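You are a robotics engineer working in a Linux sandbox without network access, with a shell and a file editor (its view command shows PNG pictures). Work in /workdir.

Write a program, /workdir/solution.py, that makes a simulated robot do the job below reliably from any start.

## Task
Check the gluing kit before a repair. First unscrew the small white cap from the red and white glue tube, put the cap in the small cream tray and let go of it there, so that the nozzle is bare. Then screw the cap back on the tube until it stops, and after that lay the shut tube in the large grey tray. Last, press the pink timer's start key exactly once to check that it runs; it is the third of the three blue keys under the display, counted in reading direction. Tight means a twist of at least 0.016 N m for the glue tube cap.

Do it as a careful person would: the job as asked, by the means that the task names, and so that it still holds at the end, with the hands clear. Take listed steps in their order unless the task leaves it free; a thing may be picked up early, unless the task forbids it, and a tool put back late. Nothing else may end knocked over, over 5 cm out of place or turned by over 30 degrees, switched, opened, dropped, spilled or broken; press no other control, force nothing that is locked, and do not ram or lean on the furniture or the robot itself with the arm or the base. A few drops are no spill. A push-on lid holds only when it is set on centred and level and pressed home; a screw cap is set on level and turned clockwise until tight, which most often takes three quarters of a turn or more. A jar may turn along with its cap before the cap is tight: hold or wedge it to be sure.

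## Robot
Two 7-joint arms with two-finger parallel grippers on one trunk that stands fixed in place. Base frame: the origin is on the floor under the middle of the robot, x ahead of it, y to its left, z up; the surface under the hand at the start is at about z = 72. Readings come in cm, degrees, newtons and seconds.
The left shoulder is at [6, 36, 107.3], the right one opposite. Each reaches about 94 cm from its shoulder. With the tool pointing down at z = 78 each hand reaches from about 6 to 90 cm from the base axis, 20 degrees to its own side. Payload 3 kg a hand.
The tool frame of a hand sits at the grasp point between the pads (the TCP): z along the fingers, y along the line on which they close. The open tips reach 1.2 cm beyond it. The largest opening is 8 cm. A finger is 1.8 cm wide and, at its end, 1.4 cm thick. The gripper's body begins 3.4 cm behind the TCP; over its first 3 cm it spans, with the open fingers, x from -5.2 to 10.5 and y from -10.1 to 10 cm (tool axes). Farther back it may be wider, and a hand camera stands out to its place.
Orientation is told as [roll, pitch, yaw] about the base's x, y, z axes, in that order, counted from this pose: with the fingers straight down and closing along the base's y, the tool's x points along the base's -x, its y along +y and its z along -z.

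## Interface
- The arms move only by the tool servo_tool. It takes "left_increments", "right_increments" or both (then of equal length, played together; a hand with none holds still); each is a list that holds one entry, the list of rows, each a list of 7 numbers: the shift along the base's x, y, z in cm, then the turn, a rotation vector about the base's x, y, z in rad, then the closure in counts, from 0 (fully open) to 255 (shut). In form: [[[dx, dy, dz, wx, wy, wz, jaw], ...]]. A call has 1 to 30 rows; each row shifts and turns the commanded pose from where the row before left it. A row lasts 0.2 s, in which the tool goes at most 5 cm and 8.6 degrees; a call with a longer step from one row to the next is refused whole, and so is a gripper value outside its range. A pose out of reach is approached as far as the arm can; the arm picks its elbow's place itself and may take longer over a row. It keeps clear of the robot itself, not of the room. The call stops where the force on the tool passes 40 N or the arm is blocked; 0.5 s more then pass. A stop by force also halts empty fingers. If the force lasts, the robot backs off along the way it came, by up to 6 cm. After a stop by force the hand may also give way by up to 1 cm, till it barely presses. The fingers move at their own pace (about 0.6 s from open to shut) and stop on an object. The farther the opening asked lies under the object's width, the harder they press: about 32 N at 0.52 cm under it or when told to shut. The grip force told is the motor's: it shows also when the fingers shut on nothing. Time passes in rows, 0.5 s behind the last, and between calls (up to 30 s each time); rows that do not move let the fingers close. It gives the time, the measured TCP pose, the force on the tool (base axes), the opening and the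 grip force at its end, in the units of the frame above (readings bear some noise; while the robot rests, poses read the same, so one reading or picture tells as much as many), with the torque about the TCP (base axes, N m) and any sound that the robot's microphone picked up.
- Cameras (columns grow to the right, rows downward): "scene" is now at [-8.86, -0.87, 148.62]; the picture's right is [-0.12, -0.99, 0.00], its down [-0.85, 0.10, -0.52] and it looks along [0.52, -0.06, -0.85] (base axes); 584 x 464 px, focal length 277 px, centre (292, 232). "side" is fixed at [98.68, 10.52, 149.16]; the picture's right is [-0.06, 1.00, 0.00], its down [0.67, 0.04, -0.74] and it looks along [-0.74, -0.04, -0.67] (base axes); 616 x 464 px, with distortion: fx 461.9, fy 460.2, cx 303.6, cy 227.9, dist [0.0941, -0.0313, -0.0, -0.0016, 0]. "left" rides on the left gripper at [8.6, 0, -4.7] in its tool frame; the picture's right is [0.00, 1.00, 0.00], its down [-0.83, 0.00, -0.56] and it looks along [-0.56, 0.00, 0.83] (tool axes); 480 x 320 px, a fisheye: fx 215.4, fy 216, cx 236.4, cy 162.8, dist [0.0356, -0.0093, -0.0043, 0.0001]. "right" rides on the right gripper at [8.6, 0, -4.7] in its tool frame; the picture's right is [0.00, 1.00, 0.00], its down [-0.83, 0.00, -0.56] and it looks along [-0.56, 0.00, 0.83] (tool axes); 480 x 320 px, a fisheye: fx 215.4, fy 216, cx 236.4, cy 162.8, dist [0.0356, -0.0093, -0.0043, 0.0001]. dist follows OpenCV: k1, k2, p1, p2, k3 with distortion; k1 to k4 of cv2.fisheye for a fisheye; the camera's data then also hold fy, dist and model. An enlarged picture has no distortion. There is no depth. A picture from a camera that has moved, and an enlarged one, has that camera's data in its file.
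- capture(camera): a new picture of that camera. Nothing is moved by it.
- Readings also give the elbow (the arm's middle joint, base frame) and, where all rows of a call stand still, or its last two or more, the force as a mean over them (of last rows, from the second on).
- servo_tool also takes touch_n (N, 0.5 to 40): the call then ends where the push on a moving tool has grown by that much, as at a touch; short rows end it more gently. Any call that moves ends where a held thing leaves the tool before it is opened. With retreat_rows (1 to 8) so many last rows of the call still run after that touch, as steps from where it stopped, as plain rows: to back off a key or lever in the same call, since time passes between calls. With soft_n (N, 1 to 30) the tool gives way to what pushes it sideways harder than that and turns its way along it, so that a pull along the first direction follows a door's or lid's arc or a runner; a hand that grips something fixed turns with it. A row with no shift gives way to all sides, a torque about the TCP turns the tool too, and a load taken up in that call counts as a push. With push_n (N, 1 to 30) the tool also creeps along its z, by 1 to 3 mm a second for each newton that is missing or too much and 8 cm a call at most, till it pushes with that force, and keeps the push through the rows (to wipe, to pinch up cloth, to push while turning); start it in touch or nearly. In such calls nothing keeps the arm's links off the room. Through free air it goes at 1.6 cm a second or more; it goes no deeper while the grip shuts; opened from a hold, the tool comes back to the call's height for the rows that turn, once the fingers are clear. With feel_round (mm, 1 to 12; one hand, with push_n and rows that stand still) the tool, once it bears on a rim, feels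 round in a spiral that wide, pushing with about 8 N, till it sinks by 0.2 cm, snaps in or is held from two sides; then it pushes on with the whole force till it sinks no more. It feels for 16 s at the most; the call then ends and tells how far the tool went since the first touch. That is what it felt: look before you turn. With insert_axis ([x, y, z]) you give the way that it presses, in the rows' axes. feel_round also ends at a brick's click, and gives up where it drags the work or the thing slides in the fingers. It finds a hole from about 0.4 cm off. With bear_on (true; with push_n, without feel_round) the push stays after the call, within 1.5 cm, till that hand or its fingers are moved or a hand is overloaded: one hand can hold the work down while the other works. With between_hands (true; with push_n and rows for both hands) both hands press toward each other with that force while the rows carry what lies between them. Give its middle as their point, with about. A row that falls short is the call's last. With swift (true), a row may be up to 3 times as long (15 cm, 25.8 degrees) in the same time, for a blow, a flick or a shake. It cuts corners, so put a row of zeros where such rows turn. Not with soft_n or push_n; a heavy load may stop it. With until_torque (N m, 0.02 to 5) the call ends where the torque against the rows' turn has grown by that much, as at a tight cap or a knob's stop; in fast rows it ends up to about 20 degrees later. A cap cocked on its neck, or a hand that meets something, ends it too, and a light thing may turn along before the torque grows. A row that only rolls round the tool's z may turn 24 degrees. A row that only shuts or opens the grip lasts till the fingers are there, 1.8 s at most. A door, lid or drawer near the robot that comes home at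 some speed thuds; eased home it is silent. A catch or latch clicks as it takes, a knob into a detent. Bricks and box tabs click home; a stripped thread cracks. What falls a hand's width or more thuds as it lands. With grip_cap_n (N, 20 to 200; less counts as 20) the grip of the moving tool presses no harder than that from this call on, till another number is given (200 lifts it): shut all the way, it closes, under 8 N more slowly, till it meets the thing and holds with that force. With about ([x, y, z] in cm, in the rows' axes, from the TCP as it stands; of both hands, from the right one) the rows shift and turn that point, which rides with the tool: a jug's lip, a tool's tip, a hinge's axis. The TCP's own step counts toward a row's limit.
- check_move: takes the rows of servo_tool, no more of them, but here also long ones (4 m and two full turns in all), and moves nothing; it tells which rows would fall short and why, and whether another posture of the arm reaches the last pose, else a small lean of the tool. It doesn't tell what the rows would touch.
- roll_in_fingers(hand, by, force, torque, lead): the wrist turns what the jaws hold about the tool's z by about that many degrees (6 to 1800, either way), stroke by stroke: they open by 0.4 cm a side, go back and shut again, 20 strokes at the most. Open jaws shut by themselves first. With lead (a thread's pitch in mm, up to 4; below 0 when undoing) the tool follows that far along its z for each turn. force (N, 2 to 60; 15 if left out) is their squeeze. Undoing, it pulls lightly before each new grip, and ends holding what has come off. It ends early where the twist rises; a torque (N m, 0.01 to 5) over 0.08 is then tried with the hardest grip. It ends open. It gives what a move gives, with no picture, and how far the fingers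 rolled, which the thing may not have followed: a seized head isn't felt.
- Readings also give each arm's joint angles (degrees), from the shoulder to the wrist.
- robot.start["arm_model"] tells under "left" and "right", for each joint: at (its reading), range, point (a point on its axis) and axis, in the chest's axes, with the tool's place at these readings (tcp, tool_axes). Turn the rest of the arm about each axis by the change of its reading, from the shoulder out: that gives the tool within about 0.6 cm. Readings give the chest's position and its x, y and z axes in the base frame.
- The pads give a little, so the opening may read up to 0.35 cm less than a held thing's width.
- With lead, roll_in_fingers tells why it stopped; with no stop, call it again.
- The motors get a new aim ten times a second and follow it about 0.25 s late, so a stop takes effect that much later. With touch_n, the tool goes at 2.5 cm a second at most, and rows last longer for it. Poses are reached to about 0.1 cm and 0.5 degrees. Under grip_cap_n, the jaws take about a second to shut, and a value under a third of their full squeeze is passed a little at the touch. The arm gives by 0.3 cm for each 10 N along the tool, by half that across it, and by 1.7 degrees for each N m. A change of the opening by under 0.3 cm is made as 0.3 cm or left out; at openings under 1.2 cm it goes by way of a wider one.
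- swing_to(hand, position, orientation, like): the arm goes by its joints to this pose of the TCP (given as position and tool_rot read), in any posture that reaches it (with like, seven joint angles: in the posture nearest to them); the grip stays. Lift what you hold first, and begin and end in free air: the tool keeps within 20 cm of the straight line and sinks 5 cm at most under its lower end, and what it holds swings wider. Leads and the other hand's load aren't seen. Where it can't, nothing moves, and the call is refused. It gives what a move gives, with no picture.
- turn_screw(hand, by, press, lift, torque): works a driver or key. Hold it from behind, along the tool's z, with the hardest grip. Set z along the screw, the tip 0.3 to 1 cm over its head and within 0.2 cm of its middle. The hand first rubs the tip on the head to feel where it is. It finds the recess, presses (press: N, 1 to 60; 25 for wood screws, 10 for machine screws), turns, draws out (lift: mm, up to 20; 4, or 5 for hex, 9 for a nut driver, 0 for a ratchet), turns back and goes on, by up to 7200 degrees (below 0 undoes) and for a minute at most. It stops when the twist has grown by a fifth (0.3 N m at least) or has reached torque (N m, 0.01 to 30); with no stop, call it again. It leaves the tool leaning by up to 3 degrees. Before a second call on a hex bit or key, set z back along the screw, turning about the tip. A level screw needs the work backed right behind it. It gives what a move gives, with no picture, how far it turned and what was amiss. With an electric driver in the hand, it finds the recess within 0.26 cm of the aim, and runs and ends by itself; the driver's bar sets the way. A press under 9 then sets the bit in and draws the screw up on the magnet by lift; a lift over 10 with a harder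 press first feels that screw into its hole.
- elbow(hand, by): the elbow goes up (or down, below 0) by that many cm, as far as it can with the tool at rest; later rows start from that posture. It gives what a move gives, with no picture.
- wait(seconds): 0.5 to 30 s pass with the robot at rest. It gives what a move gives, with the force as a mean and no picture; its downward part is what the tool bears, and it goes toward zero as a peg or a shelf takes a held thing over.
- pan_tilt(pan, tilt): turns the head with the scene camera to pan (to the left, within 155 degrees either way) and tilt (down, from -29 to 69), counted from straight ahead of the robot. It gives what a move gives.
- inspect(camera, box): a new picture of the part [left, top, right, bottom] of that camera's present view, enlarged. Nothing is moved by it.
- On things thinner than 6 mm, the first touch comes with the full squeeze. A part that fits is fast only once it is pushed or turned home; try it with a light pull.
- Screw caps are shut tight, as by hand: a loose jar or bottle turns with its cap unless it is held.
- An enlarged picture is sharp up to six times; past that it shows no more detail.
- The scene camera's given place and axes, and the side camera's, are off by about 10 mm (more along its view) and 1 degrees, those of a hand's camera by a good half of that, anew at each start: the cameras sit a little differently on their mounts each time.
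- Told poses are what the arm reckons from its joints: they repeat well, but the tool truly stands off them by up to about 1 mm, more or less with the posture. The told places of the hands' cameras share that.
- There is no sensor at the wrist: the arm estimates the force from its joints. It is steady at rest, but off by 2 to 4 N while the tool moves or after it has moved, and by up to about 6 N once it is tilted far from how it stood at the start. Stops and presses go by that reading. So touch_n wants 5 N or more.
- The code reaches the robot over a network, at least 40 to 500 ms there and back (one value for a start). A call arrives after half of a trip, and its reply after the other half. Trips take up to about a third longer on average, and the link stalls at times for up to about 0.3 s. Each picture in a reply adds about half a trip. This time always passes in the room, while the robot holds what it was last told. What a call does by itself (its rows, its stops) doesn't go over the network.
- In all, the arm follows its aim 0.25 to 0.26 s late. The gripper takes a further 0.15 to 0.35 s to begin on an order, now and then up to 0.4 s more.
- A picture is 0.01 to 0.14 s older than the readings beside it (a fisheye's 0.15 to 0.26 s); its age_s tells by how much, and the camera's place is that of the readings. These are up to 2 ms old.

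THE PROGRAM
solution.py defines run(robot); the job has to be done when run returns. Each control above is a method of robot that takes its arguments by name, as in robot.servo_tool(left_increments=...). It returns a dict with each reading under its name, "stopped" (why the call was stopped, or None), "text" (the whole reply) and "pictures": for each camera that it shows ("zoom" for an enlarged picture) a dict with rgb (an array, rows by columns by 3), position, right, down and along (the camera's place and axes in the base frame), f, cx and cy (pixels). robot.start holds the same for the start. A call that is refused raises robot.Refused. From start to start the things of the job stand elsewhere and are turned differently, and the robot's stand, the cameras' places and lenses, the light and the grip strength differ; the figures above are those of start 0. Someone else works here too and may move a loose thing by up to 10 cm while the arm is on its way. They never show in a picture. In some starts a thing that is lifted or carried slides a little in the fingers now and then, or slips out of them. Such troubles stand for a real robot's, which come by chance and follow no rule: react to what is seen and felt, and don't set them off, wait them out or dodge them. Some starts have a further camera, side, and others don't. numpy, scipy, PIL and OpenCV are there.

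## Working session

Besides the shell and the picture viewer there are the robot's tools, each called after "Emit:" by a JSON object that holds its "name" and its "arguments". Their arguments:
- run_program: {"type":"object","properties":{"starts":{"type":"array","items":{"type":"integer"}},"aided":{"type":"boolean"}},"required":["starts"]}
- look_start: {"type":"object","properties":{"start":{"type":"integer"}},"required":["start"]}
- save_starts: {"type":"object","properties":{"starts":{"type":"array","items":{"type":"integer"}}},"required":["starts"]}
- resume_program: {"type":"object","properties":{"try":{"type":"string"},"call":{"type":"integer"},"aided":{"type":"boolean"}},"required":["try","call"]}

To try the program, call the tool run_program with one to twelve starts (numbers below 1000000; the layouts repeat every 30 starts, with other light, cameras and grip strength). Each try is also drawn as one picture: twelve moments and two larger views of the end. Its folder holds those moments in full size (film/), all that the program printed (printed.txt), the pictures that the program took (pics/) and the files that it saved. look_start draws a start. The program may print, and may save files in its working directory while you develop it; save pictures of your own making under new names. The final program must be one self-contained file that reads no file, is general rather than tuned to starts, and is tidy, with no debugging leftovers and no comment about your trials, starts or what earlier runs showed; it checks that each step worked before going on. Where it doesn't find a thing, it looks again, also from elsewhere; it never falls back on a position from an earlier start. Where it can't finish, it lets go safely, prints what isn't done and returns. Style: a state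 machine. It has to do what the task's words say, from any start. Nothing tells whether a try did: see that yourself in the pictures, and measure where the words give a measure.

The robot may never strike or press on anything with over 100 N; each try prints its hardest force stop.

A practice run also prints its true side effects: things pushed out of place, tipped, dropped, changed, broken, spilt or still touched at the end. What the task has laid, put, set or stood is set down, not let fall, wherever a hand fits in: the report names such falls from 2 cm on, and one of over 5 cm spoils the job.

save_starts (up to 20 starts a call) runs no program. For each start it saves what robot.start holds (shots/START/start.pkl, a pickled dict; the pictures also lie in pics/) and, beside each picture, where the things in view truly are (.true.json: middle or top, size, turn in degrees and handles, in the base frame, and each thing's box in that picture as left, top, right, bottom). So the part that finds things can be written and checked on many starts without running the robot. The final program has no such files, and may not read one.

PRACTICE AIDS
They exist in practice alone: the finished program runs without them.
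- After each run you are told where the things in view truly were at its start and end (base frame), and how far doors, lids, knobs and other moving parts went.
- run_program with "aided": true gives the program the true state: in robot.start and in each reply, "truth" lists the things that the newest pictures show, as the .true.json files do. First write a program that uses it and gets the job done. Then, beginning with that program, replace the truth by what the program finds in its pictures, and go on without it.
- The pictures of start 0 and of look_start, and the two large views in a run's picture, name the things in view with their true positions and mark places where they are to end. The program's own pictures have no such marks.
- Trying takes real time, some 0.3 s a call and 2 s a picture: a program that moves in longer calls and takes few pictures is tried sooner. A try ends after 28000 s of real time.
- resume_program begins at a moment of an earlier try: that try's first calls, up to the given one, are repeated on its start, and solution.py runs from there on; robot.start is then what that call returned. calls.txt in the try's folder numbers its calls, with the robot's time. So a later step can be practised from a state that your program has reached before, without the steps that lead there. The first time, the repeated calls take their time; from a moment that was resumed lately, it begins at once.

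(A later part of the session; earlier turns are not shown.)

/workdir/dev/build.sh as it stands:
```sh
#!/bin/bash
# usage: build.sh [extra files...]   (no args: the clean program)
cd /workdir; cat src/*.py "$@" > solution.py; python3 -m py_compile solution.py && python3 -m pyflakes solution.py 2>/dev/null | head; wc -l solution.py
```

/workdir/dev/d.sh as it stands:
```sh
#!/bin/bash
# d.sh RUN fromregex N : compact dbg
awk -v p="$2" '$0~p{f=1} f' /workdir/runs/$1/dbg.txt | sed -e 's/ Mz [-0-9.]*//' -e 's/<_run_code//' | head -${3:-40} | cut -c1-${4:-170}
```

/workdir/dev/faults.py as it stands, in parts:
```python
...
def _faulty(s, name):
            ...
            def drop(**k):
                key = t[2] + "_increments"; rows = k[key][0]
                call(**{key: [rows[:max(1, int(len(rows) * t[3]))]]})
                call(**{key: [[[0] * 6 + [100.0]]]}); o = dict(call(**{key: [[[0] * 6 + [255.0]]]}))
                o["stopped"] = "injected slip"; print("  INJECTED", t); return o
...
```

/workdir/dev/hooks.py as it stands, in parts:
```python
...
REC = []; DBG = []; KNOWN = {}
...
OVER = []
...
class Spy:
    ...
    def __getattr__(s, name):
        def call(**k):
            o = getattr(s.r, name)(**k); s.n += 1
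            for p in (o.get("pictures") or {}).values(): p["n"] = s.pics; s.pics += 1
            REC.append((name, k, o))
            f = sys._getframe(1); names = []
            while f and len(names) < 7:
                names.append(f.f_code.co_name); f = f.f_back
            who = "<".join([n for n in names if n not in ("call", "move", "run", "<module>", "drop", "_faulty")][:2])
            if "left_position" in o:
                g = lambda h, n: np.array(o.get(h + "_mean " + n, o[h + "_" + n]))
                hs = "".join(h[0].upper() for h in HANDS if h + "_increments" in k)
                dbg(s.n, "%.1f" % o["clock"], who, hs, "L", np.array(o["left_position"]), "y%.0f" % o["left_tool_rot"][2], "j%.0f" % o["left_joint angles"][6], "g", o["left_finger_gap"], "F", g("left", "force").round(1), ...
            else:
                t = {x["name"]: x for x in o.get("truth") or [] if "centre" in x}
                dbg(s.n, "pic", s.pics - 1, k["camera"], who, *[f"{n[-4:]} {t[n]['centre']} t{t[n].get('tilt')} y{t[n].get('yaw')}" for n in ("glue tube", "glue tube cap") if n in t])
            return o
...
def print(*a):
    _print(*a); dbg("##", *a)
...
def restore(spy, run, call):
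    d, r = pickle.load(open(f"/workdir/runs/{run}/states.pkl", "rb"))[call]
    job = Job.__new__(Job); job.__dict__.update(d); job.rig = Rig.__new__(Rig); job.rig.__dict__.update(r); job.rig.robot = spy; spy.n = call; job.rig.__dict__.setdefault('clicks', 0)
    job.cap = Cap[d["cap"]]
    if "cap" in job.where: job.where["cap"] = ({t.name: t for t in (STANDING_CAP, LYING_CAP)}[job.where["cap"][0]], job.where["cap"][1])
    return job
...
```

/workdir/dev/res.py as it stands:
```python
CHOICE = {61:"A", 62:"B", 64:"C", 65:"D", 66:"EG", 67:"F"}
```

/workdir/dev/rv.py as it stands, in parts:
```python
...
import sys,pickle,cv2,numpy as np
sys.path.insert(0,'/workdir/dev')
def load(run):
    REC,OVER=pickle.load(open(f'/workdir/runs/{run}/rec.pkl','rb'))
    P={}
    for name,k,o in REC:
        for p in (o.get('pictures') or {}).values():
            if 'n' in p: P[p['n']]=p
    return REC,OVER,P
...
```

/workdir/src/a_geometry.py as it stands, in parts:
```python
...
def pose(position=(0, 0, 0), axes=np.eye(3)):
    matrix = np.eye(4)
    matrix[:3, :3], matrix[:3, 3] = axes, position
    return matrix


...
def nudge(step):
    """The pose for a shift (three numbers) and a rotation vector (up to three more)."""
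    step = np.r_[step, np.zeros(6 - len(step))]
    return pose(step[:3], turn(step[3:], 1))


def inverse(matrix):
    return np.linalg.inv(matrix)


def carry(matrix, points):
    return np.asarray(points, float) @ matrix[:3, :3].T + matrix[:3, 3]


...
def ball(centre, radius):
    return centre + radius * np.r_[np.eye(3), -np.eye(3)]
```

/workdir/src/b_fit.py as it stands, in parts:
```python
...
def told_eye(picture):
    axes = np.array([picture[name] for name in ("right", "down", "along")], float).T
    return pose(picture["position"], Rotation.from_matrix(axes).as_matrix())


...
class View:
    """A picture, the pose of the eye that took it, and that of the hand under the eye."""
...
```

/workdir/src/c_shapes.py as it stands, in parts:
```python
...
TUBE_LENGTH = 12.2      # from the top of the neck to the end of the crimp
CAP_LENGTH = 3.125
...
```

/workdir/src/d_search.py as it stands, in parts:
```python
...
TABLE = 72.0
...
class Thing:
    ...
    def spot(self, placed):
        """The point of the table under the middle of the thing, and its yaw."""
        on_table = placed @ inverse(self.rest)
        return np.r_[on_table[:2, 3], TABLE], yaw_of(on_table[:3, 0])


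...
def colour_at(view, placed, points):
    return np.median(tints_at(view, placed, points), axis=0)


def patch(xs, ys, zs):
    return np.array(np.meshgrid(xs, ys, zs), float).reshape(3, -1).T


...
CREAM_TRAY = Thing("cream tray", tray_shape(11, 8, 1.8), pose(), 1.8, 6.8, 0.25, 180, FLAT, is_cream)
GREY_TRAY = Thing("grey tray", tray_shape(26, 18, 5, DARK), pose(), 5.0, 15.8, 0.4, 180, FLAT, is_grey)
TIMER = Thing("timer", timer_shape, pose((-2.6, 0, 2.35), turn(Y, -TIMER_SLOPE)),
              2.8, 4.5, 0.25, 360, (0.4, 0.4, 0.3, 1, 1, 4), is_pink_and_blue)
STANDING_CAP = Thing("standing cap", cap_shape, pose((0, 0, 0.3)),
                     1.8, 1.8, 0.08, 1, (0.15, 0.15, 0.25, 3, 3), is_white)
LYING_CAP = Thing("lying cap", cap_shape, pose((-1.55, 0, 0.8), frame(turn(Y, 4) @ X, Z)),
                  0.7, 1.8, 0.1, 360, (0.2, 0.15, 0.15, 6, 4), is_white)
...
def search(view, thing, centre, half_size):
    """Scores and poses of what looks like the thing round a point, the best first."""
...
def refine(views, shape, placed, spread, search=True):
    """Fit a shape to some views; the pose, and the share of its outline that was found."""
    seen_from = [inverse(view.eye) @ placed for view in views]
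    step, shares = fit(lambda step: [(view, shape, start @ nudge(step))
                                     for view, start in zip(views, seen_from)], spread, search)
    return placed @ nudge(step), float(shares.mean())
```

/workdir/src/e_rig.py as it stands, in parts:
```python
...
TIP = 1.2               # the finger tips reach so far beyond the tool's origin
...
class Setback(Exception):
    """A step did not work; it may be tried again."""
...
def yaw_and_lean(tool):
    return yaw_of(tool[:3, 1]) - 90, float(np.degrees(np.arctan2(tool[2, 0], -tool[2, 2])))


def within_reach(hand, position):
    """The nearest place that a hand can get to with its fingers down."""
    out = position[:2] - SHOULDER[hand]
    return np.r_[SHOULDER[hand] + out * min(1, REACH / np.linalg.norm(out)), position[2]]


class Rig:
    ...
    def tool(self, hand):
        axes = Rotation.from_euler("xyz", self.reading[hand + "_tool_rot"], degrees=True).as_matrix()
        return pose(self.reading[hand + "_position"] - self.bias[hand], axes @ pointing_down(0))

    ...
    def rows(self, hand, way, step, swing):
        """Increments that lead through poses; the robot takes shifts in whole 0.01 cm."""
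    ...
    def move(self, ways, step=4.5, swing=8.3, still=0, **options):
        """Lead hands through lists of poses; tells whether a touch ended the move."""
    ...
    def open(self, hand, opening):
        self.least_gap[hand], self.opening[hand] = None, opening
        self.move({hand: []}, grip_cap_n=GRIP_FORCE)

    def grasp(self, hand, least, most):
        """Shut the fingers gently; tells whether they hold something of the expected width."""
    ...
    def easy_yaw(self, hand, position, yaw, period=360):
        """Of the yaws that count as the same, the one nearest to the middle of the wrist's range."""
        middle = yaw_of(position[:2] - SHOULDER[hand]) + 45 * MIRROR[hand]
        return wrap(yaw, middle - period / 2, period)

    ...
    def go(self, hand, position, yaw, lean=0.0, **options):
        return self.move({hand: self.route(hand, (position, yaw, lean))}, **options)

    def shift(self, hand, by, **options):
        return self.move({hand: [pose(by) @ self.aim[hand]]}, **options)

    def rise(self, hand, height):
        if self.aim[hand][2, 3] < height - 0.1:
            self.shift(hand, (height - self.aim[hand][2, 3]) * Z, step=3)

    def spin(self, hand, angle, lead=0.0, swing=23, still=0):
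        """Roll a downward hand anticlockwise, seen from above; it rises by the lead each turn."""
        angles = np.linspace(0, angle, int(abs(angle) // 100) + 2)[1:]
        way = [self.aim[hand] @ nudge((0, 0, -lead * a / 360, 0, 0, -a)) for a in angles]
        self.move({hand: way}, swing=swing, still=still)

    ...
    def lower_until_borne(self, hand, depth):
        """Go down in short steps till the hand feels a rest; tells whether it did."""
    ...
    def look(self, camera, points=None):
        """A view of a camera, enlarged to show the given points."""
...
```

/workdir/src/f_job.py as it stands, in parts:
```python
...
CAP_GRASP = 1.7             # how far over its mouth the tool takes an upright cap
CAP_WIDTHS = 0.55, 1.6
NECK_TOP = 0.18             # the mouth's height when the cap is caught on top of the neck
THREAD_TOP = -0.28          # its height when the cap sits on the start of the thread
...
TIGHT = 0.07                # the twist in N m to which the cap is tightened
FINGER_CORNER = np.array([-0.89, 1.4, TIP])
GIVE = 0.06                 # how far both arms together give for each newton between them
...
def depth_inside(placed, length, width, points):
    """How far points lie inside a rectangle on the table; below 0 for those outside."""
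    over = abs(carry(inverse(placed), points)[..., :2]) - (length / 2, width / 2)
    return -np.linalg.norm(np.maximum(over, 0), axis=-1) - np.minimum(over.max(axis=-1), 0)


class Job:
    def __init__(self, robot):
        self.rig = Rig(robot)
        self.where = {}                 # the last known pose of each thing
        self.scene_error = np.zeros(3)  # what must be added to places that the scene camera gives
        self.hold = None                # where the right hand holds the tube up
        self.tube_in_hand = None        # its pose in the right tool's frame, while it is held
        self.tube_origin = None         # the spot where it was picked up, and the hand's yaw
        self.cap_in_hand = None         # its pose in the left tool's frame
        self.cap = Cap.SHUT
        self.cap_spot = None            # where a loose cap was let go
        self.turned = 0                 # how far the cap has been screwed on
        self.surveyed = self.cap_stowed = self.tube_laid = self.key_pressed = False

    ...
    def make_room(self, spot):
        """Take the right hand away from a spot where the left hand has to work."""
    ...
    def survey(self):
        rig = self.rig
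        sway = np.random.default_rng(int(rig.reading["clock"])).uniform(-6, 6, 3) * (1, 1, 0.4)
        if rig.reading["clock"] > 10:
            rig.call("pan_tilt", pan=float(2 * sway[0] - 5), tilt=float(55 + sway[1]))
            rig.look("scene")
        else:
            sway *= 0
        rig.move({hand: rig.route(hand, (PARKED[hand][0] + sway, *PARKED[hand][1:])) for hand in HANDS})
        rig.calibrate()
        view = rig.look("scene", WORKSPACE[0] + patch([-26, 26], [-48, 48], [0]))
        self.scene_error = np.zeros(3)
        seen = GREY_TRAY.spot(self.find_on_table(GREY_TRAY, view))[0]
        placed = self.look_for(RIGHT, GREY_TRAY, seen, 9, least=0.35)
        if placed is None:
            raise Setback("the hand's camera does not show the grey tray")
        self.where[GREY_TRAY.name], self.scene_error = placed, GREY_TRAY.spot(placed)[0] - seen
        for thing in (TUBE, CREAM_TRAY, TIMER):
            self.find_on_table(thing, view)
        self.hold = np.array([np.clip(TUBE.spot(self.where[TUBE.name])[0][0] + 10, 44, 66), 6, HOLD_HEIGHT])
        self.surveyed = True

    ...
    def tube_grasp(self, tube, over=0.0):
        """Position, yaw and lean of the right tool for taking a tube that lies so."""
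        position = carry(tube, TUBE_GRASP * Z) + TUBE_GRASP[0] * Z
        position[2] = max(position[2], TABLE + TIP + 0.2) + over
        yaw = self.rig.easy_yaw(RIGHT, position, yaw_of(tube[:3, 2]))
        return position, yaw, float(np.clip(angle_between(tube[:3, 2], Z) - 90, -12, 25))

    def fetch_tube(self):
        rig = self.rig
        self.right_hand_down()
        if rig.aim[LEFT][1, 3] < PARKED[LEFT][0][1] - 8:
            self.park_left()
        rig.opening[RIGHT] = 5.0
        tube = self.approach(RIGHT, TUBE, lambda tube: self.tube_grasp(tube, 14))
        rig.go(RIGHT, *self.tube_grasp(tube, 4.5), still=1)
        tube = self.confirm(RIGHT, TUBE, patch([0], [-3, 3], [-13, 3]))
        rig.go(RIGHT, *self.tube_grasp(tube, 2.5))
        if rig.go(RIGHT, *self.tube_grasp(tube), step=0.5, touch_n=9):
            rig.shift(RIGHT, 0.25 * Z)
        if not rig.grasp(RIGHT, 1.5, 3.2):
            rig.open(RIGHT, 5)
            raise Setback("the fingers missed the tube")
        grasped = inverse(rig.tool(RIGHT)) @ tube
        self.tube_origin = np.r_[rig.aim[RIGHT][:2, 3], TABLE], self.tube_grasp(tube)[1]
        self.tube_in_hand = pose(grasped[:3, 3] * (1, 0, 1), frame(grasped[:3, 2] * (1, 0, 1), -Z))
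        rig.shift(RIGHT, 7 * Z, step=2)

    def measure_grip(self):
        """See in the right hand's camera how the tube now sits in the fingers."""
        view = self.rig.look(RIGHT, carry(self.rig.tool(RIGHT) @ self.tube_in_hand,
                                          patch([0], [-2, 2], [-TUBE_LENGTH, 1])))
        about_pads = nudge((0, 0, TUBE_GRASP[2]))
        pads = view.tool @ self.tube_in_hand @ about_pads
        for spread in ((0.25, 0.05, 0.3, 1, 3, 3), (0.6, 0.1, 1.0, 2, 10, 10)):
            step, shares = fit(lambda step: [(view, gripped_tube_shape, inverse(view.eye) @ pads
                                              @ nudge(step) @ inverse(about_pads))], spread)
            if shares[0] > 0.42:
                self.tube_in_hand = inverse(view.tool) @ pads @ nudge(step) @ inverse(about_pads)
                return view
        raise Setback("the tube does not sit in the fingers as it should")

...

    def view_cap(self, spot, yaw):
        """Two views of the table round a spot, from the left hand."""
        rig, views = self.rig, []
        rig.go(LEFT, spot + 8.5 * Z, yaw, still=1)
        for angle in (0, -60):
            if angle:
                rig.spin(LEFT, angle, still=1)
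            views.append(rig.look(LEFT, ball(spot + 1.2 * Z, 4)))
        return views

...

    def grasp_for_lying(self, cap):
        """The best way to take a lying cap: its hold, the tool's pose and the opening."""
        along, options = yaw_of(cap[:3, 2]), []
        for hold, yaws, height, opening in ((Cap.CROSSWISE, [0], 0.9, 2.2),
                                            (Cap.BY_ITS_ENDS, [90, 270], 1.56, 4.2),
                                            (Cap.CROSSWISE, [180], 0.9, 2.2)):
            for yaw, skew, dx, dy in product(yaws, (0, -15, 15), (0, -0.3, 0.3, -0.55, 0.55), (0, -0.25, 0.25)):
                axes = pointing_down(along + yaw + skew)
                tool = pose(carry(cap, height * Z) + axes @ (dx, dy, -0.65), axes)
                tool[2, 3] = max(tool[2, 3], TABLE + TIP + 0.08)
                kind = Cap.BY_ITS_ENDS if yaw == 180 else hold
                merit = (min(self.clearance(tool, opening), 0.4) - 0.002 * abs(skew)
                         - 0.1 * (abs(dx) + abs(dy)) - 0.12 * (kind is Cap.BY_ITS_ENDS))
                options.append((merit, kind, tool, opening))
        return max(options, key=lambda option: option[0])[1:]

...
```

View /workdir/v/r.png

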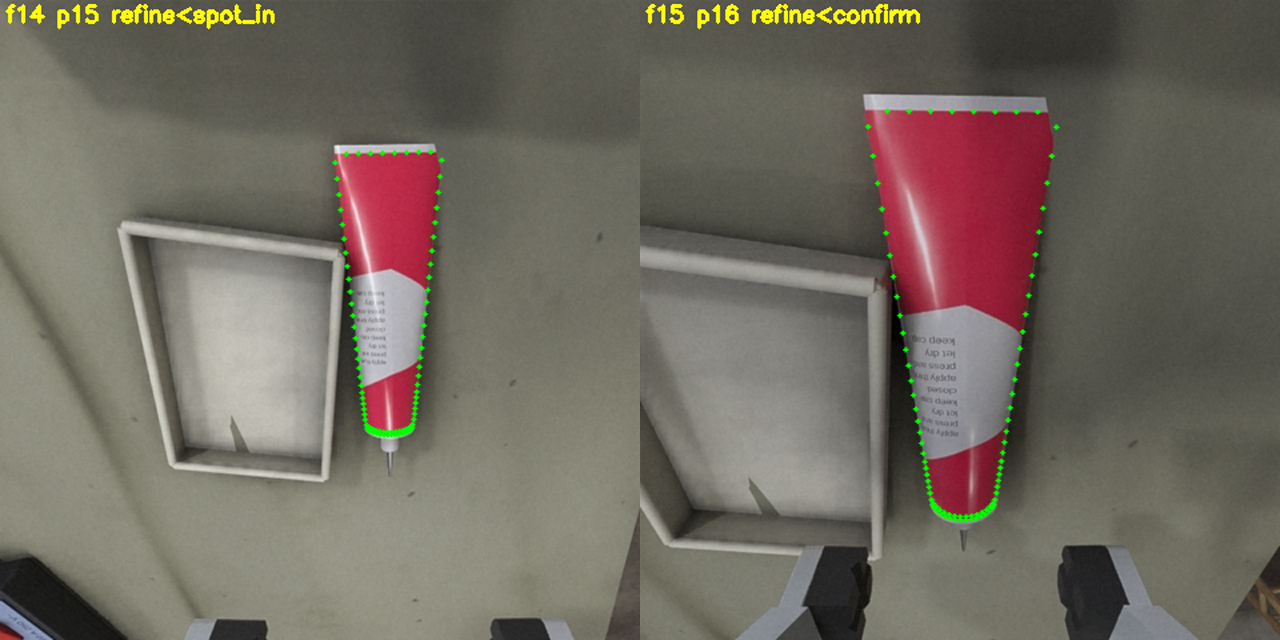

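```bash
cd /workdir; dev/d.sh 022_start61 INJECTED 75 | grep -E "pic|fit|##" | sed -e 's/tube \[[^]]*\] t[0-9]* y[-0-9.]*//' | cut -c1-130 | head -40; echo; dev/d.sh 022_start62 INJECTED 75 | grep -E "pic |##" | sed -e 's/tube \[[^]]*\] t[0-9]* y[-0-9.]*//'| cut -c1-130 | head -18; echo;  dev/d.sh 022_start66 "STATE STOW" 24 | sed -e 's/ F \[[^]]*\]//g' | cut -c1-130
```

```text
##   INJECTED ['STOW_CAP', 'go<approach', 'left', 0.5]
##   the left hand lost what it held
## 82 s: FETCH_CAP
56 pic 14 left look<find_cap   cap [62.3, 6.3, 73.9] t0 y121.0
59 pic 15 left look<view_cap   cap [62.3, 6.3, 73.9] t0 y121.0
61 pic 16 left look<view_cap   cap [62.3, 6.3, 73.9] t0 y121.0
   fit 13 refine<best_cap pics [15, 16] v [ 0.14  0.05 -0.14 -5.08  3.73] sh [0.25 0.18]
   fit 14 refine<best_cap pics [15, 16] v [-0.09 -0.01  0.01  3.84 -1.18] sh [0.12 0.05]
   fit 15 refine<best_cap pics [15, 16] v [-0.01  0.01 -0.01  1.73 -0.32] sh [0.06 0.06]
   fit 16 refine<best_cap pics [15, 16] v [ 0.11 -0.2  -0.    6.64  0.24] sh [0.13 0.18]
   fit 17 refine<best_cap pics [15, 16] v [ 0.03 -0.01 -0.03  0.46 -0.22] sh [0.01 0.21]
   fit 18 refine<best_cap pics [15, 16] v [-0.19 -0.11 -0.05 -0.64  0.34] sh [0.02 0.2 ]
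   fit 19 refine<best_cap pics [15, 16] v [-0.12 -0.01 -0.01 -7.97 -1.13] sh [0.31 0.17]
   fit 20 refine<best_cap pics [15, 16] v [ -0.05  -0.09   0.07 -10.04  -1.59] sh [0.18 0.17]
   fit 21 refine<best_cap pics [15, 16] v [ 0.05  0.01  0.02 -1.3   1.58] sh [0.05 0.06]
   fit 22 refine<best_cap pics [15, 16] v [ 0.14  0.18 -0.03 -7.33  1.28] sh [0.14 0.22]
64 pic 17 left look<view_cap   cap [62.3, 6.3, 73.9] t0 y121.0
66 pic 18 left look<view_cap   cap [62.3, 6.3, 73.9] t0 y121.0
   fit 23 refine<best_cap pics [17, 18] v [-0.12 -0.08 -0.07 -3.6  -0.16] sh [0.22 0.13]
   fit 24 refine<best_cap pics [17, 18] v [ 0.01 -0.07  0.08 -3.01  0.4 ] sh [0.15 0.09]
   fit 25 refine<best_cap pics [17, 18] v [ 0.14  0.11 -0.09  3.59 -2.16] sh [0.15 0.32]
   fit 26 refine<best_cap pics [17, 18] v [ 0.07 -0.01  0.05 -4.32  0.53] sh [0.05 0.17]
   fit 27 refine<best_cap pics [17, 18] v [-0.13  0.09 -0.06 -0.15  0.46] sh [0.3  0.61]
   fit 28 refine<best_cap pics [17, 18] v [-0.06 -0.03 -0.01 -1.32  0.07] sh [0.08 0.09]
   fit 29 refine<best_cap pics [17, 18] v [ -0.34   0.4    0.   -10.05  -0.38] sh [0.18 0.22]
   fit 30 refine<best_cap pics [17, 18] v [ 0.06  0.11 -0.   -5.06  1.24] sh [0.15 0.03]
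   fit 31 refine<best_cap pics [17, 18] v [-0.06 -0.06  0.    6.92 -1.43] sh [0.23 0.21]
   fit 32 refine<best_cap pics [17, 18] v [ 0.01 -0.05  0.04  5.81 -0.21] sh [0.09 0.13]
   fit 33 refine<best_cap pics [17, 18] v [ 0.22  0.01 -0.14  0.66  3.23] sh [0.09 0.08]
68 pic 19 left look<fetch_cap   cap [62.3, 6.3, 73.9] t0 y121.0
   fit 34 refine<fetch_cap pics [19] v [ 0.05  0.03 -0.11 -0.09 -0.28] sh [0.56]
## 104 s: STOW_CAP
76 pic 20 left look<look_for   cap [66.5, 6.1, 81.8] t1 y172.0
   fit 35 refine<spot_in pics [20] v [ 0.25 -0.3   0.11  1.18 -0.79  0.22] sh [0.71]
77 pic 21 left look<stow_cap   cap [66.5, 6.1, 81.8] t1 y172.0
   fit 36 measure_held_cap<stow_cap pics [21] v [-0.03 -0.01 -0.06 -0.15  0.11] sh [0.66]
90 pic 22 left look<view_cap   cap [65.8, 6.6, 73.9] t0 y173.0
92 pic 23 left look<view_cap   cap [65.8, 6.6, 73.9] t0 y173.0
   fit 37 refine<best_cap pics [22, 23] v [0.02 0.04 0.02 0.71 0.2 ] sh [0.67 0.74]
93 pic 24 left look<look_for   cap [65.8, 6.6, 73.9] t0 y173.0

##   INJECTED ['SEAT_CAP', 'go<seat_cap', 'left', 0.5]
##   the left hand lost what it held
## 111 s: FETCH_CAP
78 pic 20 left look<find_cap   cap [57.1, 11.9, 73.6] t0 y138.0
81 pic 21 left look<view_cap   cap [57.1, 11.9, 73.6] t0 y138.0
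83 pic 22 left look<view_cap   cap [57.1, 11.9, 73.6] t0 y138.0
86 pic 23 left look<view_cap   cap [57.1, 11.9, 73.6] t0 y138.0
88 pic 24 left look<view_cap   cap [57.1, 11.9, 73.6] t0 y138.0
91 pic 25 left look<view_cap   cap [57.1, 11.9, 73.6] t0 y138.0
93 pic 26 left look<view_cap   cap [57.1, 11.9, 73.6] t0 y138.0
95 pic 27 left look<fetch_cap   cap [57.1, 11.9, 73.6] t0 y138.0
## 142 s: SEAT_CAP
104 pic 28 right look<measure_grip   cap [52.2, 5.9, 97.9] t0 y-167.0

STATE STOW_CAP call 48
## 78 s: STOW_CAP
49 80.2 shift<rise L L [52.7   6.72 97.49] y10 j41 g 1.13 | R [52.7  6.  89. ] j-154 g 2.36  
50 82.5 go<make_room R L [52.7   6.76 97.47] y10 j41 g 1.13 | R [ 46.6 -27.8  89. ] j-166 g 2.36  
51 85.8 go<approach L L [ 51.2  -11.83  83.04] y-76 j-18 g 1.13 | R [ 46.6 -27.9  89. ] j-166 g 2.36  
52 pic 16 left look<look_for tube [46.6, -27.5, 86.8] t2 y167.0  cap [51.2, -11.9, 83.0] t1 y43.0
   fit 15 refine<spot_in pics [16] v [ 1.03  0.5   0.04  0.08  0.19 -3.84] sh [0.59]
   fit 16 refine<spot_in pics [16] v [ 0.83  0.62  0.04 -0.69  0.15 -4.18] sh [0.57]
   fit 17 refine<spot_in pics [16] v [ 0.14 -0.42  0.05  0.07  0.27 -0.01] sh [0.12]
53 pic 17 left look<approach tube [46.6, -27.5, 86.8] t2 y167.0  cap [51.2, -11.9, 83.0] t1 y43.0
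   fit 18 refine<spot_in pics [17] v [-0.5   0.26  0.19 -0.27 -0.14 -4.09] sh [0.72]
54 88.8 go<approach L L [ 43.15 -15.31  83.04] y-81 j-14 g 1.13 | R [ 46.6 -27.9  89. ] j-166 g 2.36  
55 pic 18 left look<look_for tube [46.7, -27.5, 86.8] t2 y167.0  cap [43.1, -15.4, 83.0] t1 y39.0
   fit 19 refine<spot_in pics [18] v [-0.35  0.22  0.29  1.09 -0.37 -4.28] sh [0.79]
56 91.1 shift<rise L L [ 43.2  -15.35  97.57] y-81 j-19 g 1.13 | R [ 46.7 -27.9  89. ] j-166 g 2.36  
57 92.0 go<make_room R L [ 43.16 -15.33  97.52] y-81 j-19 g 1.13 | R [ 46.7 -31.1  89. ] j-166 g 2.36  
58 93.8 go<approach L L [ 43.18 -15.15  83.  ] y-81 j-14 g 1.13 | R [ 46.6 -31.2  89. ] j-166 g 2.36  
59 pic 19 left look<look_for tube [46.7, -30.8, 86.9] t2 y165.0  cap [43.1, -15.2, 83.0] t0 y39.0
   fit 20 refine<spot_in pics [19] v [-0.32  0.13  0.31  1.15 -0.25  3.96] sh [0.76]
60 pic 20 left look<stow_cap tube [46.7, -30.8, 86.9] t2 y165.0  cap [43.1, -15.2, 83.0] t0 y39.0
   fit 21 measure_held_cap<stow_cap pics [20] v [-0.02 -0.01  0.02 -0.09  0.95] sh [0.52]
61 95.7 stow_cap L L [ 43.08 -14.13  77.04] y-82 j-13 g 1.13 | R [ 46.6 -31.1  89. ] j-166 g 2.36  
62 97.8 stow_cap L L [ 43.01 -14.15  74.64] y-82 j-12 g 1.13 | R [ 46.6 -31.2  89. ] j-166 g 2.36  
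63 99.2 shift<lower_until_borne L L [ 43.03 -14.17  74.46] y-82 j-12 g 1.13 | R [ 46.6 -31.2  89. ] j-166 g 2.36  
```

```bash
cd /workdir; python3 dev/rv.py 022_start61 pic 14 17 18 022_start62 pic 20 21 23
```

```text
(no output)
```

View /workdir/v/r.png

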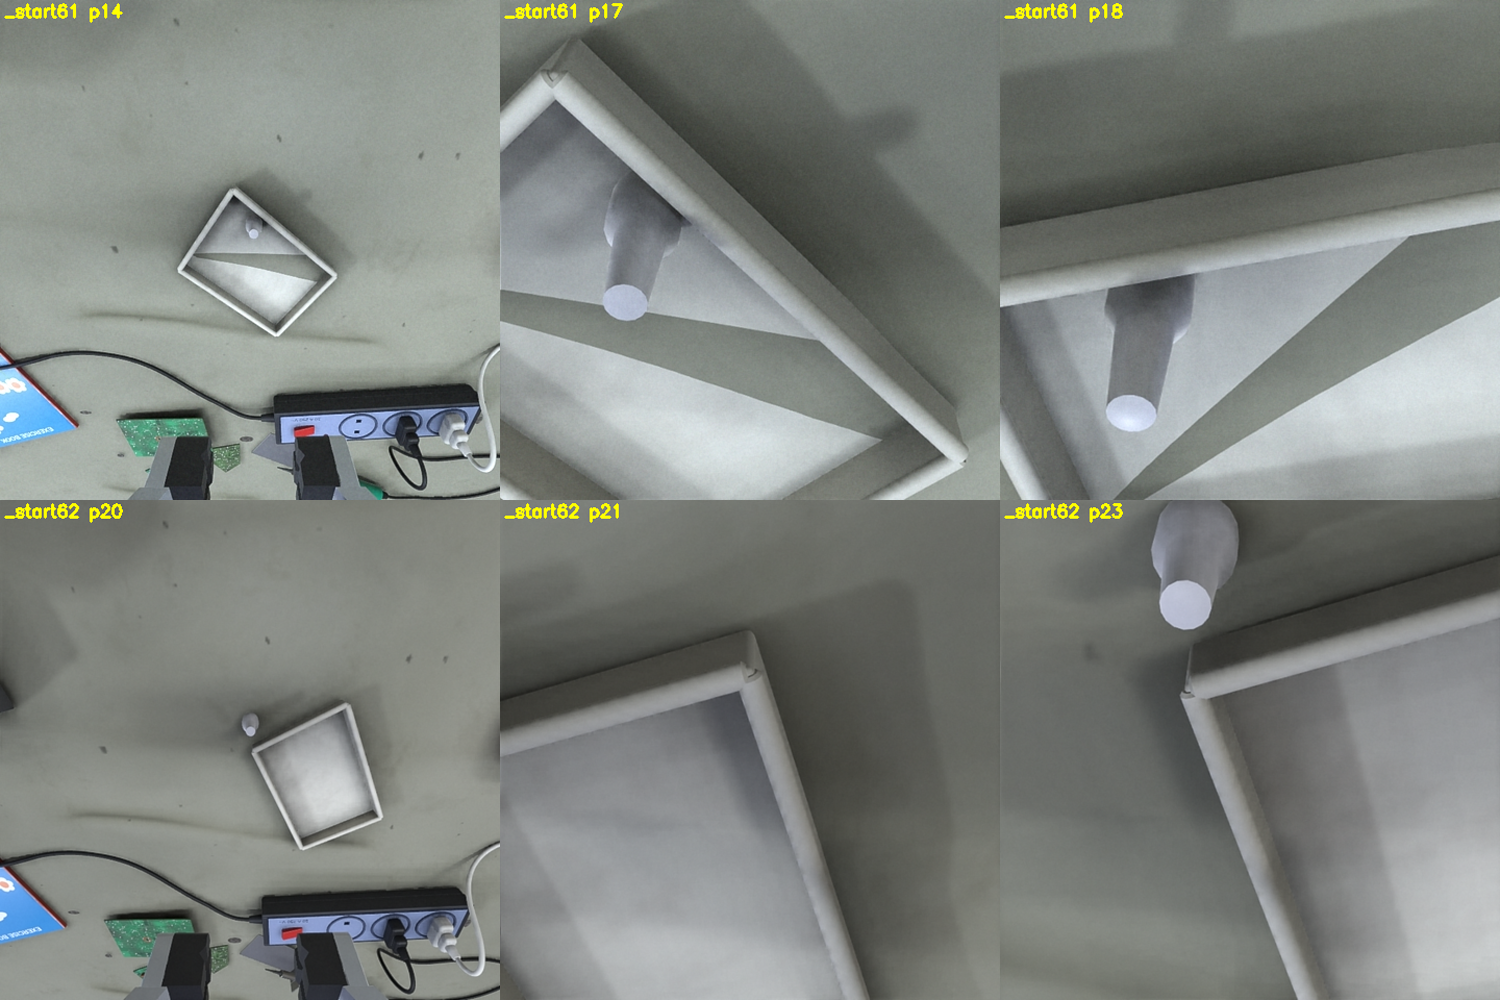

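```bash
cd /workdir; cat > dev/t_cap.py <<'E'
import sys,pickle,numpy as np
sys.path.insert(0,'/workdir/dev'); sys.path.insert(0,'/workdir')
from rv import load
import types
S=types.ModuleType('S'); sys.modules['S']=S; exec(''.join(open(f'/workdir/src/{n}.py').read() for n in 'a_geometry b_fit c_shapes d_search e_rig f_job'.split()),S.__dict__)
np.set_printoptions(precision=2,suppress=True)
for a in sys.argv[1:]:
    run,n=a.split(':'); REC,OVER,P=load(run); st=pickle.load(open(f'/workdir/runs/{run}/states.pkl','rb')); mount=st[max(st)][1]['mount']['left']
    p=P[int(n)]; tool=S.told_eye(p)@S.inverse(S.MOUNT); v=S.View(p,tool@mount,tool)
    o=[o for _,_,o in REC if any(q is p or q.get('n')==int(n) for q in (o.get('pictures') or {}).values())][0]
    t=[x for x in o['truth'] if x['name']=='glue tube cap' and 'centre' in x]; true=np.array(t[0]['centre']) if t else np.zeros(3)
    centre=np.r_[tool[:2,3]-(2,0),72]
    m=[(s,th,pl) for th in (S.LYING_CAP,S.STANDING_CAP) for s,pl in S.search(v,th,centre,14)]
    m.sort(key=lambda x:-x[0]); print(a,true,t and t[0].get('tilt'),len(m))
    for s,th,pl in m[:9]:
        body=S.colour_at(v,pl,S.patch([-.15,.15],[-.15,.15],np.linspace(.4,2.8,7))); d=body-S.colour_at(v,pl,S.patch([-1.6,1.6],[-1.6,1.6],[0,1,2,3]))
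        print('  %.2f'%s,th.name[:5],'d=%.1f'%np.linalg.norm(th.spot(pl)[0][:2]-true[:2]),d)
E
python3 dev/t_cap.py 022_start61:14 022_start62:20
```

```text
022_start61:14 [62.3  6.3 73.9] 0 46
  0.53 lying d=7.8 [-0.36  0.01 -0.01]
  0.51 lying d=8.6 [-0.07  0.01  0.01]
  0.49 lying d=2.4 [0.1  0.   0.06]
  0.45 lying d=11.1 [-0.1   0.   -0.01]
  0.44 lying d=2.6 [-0.16  0.    0.04]
  0.44 lying d=8.1 [-0.01  0.    0.01]
  0.44 lying d=8.8 [-0.13  0.01 -0.01]
  0.43 lying d=9.4 [-0.23  0.01 -0.  ]
  0.43 stand d=1.3 [-0.13  0.    0.01]
022_start62:20 [57.1 11.9 73.6] 0 46
  0.66 lying d=8.0 [-0.17 -0.01  0.05]
  0.53 lying d=4.3 [-0.13  0.01  0.01]
  0.49 lying d=3.3 [-0.19  0.01  0.02]
  0.48 stand d=0.3 [0.09 0.   0.07]
  0.44 lying d=14.2 [-0.23  0.01 -0.02]
  0.44 lying d=13.9 [-0.2   0.01 -0.01]
  0.43 lying d=8.7 [-0.12 -0.01  0.04]
  0.41 lying d=2.5 [-0.18  0.01 -0.02]
  0.40 stand d=7.0 [-0.16 -0.    0.06]
```

```bash
cd /workdir; python3 - <<'E'
p='src/f_job.py'; s=open(p).read()
def rep(a,b):
    global s
    assert s.count(a)==1,(s.count(a),a)
    s=s.replace(a,b)
rep('''        if rig.go(RIGHT, *self.tube_grasp(tube), step=0.5, touch_n=9):
            rig.shift(RIGHT, 0.25 * Z)
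        if not rig.grasp(RIGHT, 1.5, 3.2):
            rig.open(RIGHT, 5)
            raise Setback("the fingers missed the tube")
''','''        if rig.go(RIGHT, *self.tube_grasp(tube), step=0.5, touch_n=9):
            rig.shift(RIGHT, 0.25 * Z)
        too_high = rig.aim[RIGHT][2, 3] > self.tube_grasp(tube)[0][2] + 1.0
        if too_high or not rig.grasp(RIGHT, *TUBE_WIDTHS):
            rig.open(RIGHT, 5)
            self.drag_tube_clear(tube)
            raise Setback("the fingers did not get round the tube")
''')
rep('''    def measure_grip(self):
''','''    def drag_tube_clear(self, tube):
        """Press the shut fingers on a tube that lies badly, and draw it away from any wall."""
        rig, spine = self.rig, carry(tube, np.outer(np.linspace(-TUBE_LENGTH, 2, 8), Z))

        def crowding(way):
            path = np.vstack([spine + length * way for length in (1, 2, 3, 4)])
            return (1 / (1 + self.distances_to_walls(path).clip(0))).sum()

        way = min(map(heading, range(0, 360, 30)), key=crowding)
        _, yaw, lean = self.tube_grasp(tube)
        crest = carry(tube, -3.8 * Z) + (0.85 + TIP) * Z + 0.8 * way
        rig.rise(RIGHT, crest[2] + 2.5)
        rig.open(RIGHT, 0)
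        rig.go(RIGHT, crest + 2.5 * Z, yaw, lean)
        touched = rig.go(RIGHT, crest + 0.5 * Z, yaw, lean, step=0.5, still=2, touch_n=8)
        if touched or rig.lower_until_borne(RIGHT, 1.5):
            rig.move({RIGHT: [pose(length * way - 0.1 * Z) @ rig.aim[RIGHT] for length in (0, 3.5)]},
                     step=0.6)
        rig.shift(RIGHT, 4 * Z, step=2)

    def measure_grip(self):
''')
rep('CAP_WIDTHS = 0.55, 1.6\n','CAP_WIDTHS, TUBE_WIDTHS = (0.55, 1.6), (1.5, 2.7)\n')
i=s.index("    def view_cap(self"); j=s.index("    def grasp_for_lying")
s=s[:i]+'''    def view_cap(self, spot):
        """Two views of the table round a spot, from the left hand."""
        rig, views = self.rig, []
        rig.go(LEFT, spot + 8.5 * Z, rig.easy_yaw(LEFT, spot, yaw_and_lean(rig.aim[LEFT])[0]), still=1)
        for angle in (0, -60):
            if angle:
                rig.spin(LEFT, angle, still=1)
            views.append(rig.look(LEFT, ball(spot + 1.2 * Z, 4)))
        return views

    def cap_guesses(self, view, centre, half_size):
        """What might be the cap in a view, as (thing, pose), the likeliest first."""
        matches = [(score + (0.06 if thing is STANDING_CAP else 0), thing, placed)
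                   for thing in (LYING_CAP, STANDING_CAP)
                   for score, placed in search(view, thing, centre, half_size)]
        return [match[1:] for match in sorted(matches, key=lambda match: -match[0])]

    def examine_for_cap(self, spot, guess=None):
        """The cap as (thing, pose) if it is near a spot; a doubtful match gets a second look."""
        def fitted(thing, placed):
            placed, share = refine(views, cap_shape, placed, thing.spread)
            return share, thing, placed

        for sure in (0.55, 0.45):
            views = self.view_cap(spot)
            fits = [fitted(*guess)] if guess else []
            if not guess or fits[0][0] < sure:
                guesses = [some for view in views for some in self.cap_guesses(view, spot, 3.5)[:3]]
                guesses += [(thing, placed @ nudge((0, 0, CAP_LENGTH, 180)))
                            for thing, placed in guesses if thing is LYING_CAP]
                fits += [fitted(*some) for some in guesses]
            share, *guess = max(fits, key=lambda some: some[0], default=(0,))
            if share > sure:
                return guess
            if share < 0.34:
                break
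            spot = guess[0].spot(guess[1])[0]
        return None

    def find_cap(self, expected=None):
        """Find the loose cap, first where it was let go and then ever farther from there."""
        rig, examined = self.rig, []
        found = expected is not None and self.examine_for_cap(self.cap_spot, (STANDING_CAP, expected))
        for offset in ((0, 0), (-2, 20), (-2, -20), (18, 0), (-18, 0), (16, 20), (16, -20)):
            if found:
                break
            centre = self.cap_spot + (*offset, 0)
            self.make_room(centre - 6 * Y)
            rig.rise(LEFT, TABLE + 18)
            rig.go(LEFT, within_reach(LEFT, centre + (2, 0, 21)), self.random.uniform(-25, 25), still=1)
            view = rig.look(LEFT, centre + patch([-14, 14], [-14, 14], [0]))
            enough = len(examined) + (3 if examined else 6)
            for thing, placed in self.cap_guesses(view, centre, 14):
                spot = thing.spot(placed)[0]
                new = all(np.linalg.norm(spot - other) > 2.5 for other in examined)
                if new and np.linalg.norm(within_reach(LEFT, spot) - spot) < 1:
                    examined.append(spot)
                    self.make_room(spot)
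                    rig.go(LEFT, spot + 12 * Z, 10)
                    found = self.examine_for_cap(spot, (thing, placed))
                if found or len(examined) == enough:
                    break
        if not found:
            raise Setback("the cap is not to be seen")
        self.where["cap"] = found
        self.cap_spot = found[0].spot(found[1])[0]
        return found

    def distances_to_walls(self, points):
        """How far points are from the trays' walls and the timer, where these rise above them."""
        distances = np.full(len(points), 9.0)
        for thing, length, width, height in OBSTACLES:
            if thing.name in self.where:
                depth = depth_inside(self.where[thing.name] @ inverse(thing.rest), length, width, points)
                apart = -depth if thing is TIMER else abs(depth - 0.25) - 0.25
                distances = np.where(points[:, 2] < TABLE + height, np.minimum(distances, apart), distances)
        return distances

    def clearance(self, tool, opening):
        """How far a hand at a pose stays from the trays' walls and from the timer."""
        side = opening / 2
        return self.distances_to_walls(carry(tool, np.vstack([
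            patch([-0.9, 0, 0.9], np.outer([-1, 1], side + np.array([0, 0.7, 1.45])).ravel(), [TIP, -0.5]),
            patch([-1, 1], [-side - 2.7, side + 2.7], [-2]),
            patch([-2, 0, 2], np.linspace(-10, 10, 21), [-3.4]),
            patch(np.linspace(3, 10.5, 8), [-2, 0, 2], [-3.4])]))).min()

'''+s[j:]
rep('FINGER_CORNER = ','OBSTACLES = (CREAM_TRAY, 11, 8, 2.2), (GREY_TRAY, 26, 18, 5.3), (TIMER, 8, 8, 4.7)\nFINGER_CORNER = ')
rep('''        self.where = {} ''','''        self.random = np.random.default_rng(0)      # to vary the viewpoint of a second look
        self.where = {} ''')
rep('np.random.default_rng(int(rig.reading["clock"])).uniform(-6, 6, 3)','self.random.uniform(-6, 6, 3)')
rep('''            path = np.vstack([spine + length * way for length in (1, 2, 3, 4)])
''','''            path = np.vstack([spine * (1, 1, 0) + length * way for length in (1, 2, 3, 4)])
''')
open(p,'w').write(s)

p='dev/faults.py'; s=open(p).read()
rep('''                call(**{key: [rows[:max(1, int(len(rows) * t[3]))]]})
                call(**{key: [[[0] * 6 + [100.0]]]}); o =''','''                n = max(1, int(len(rows) * t[3])); rows = [list(r) for r in rows[:n + 2]]
                for r in rows[max(n - 2, 0):]: r[6] = 100.0
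                call(**{key: [rows]})
                call(**{key: [[[0] * 6 + [100.0]]]}); o =''')
open(p,'w').write(s)
E
echo 'CHOICE = {95:"D", 63:"A", 68:"B", 69:"A", 94:"D", 70:"I"}' > dev/res.py; dev/build.sh dev/hooks.py dev/res.py dev/faults.py; grep -n "cap_guesses\|best_cap\|view_cap" src/f_job.py
```

```text
1739 solution.py
701:    def view_cap(self, spot):
711:    def cap_guesses(self, view, centre, half_size):
725:            views = self.view_cap(spot)
728:                guesses = [some for view in views for some in self.cap_guesses(view, spot, 3.5)[:3]]
753:            for thing, placed in self.cap_guesses(view, centre, 14):
```

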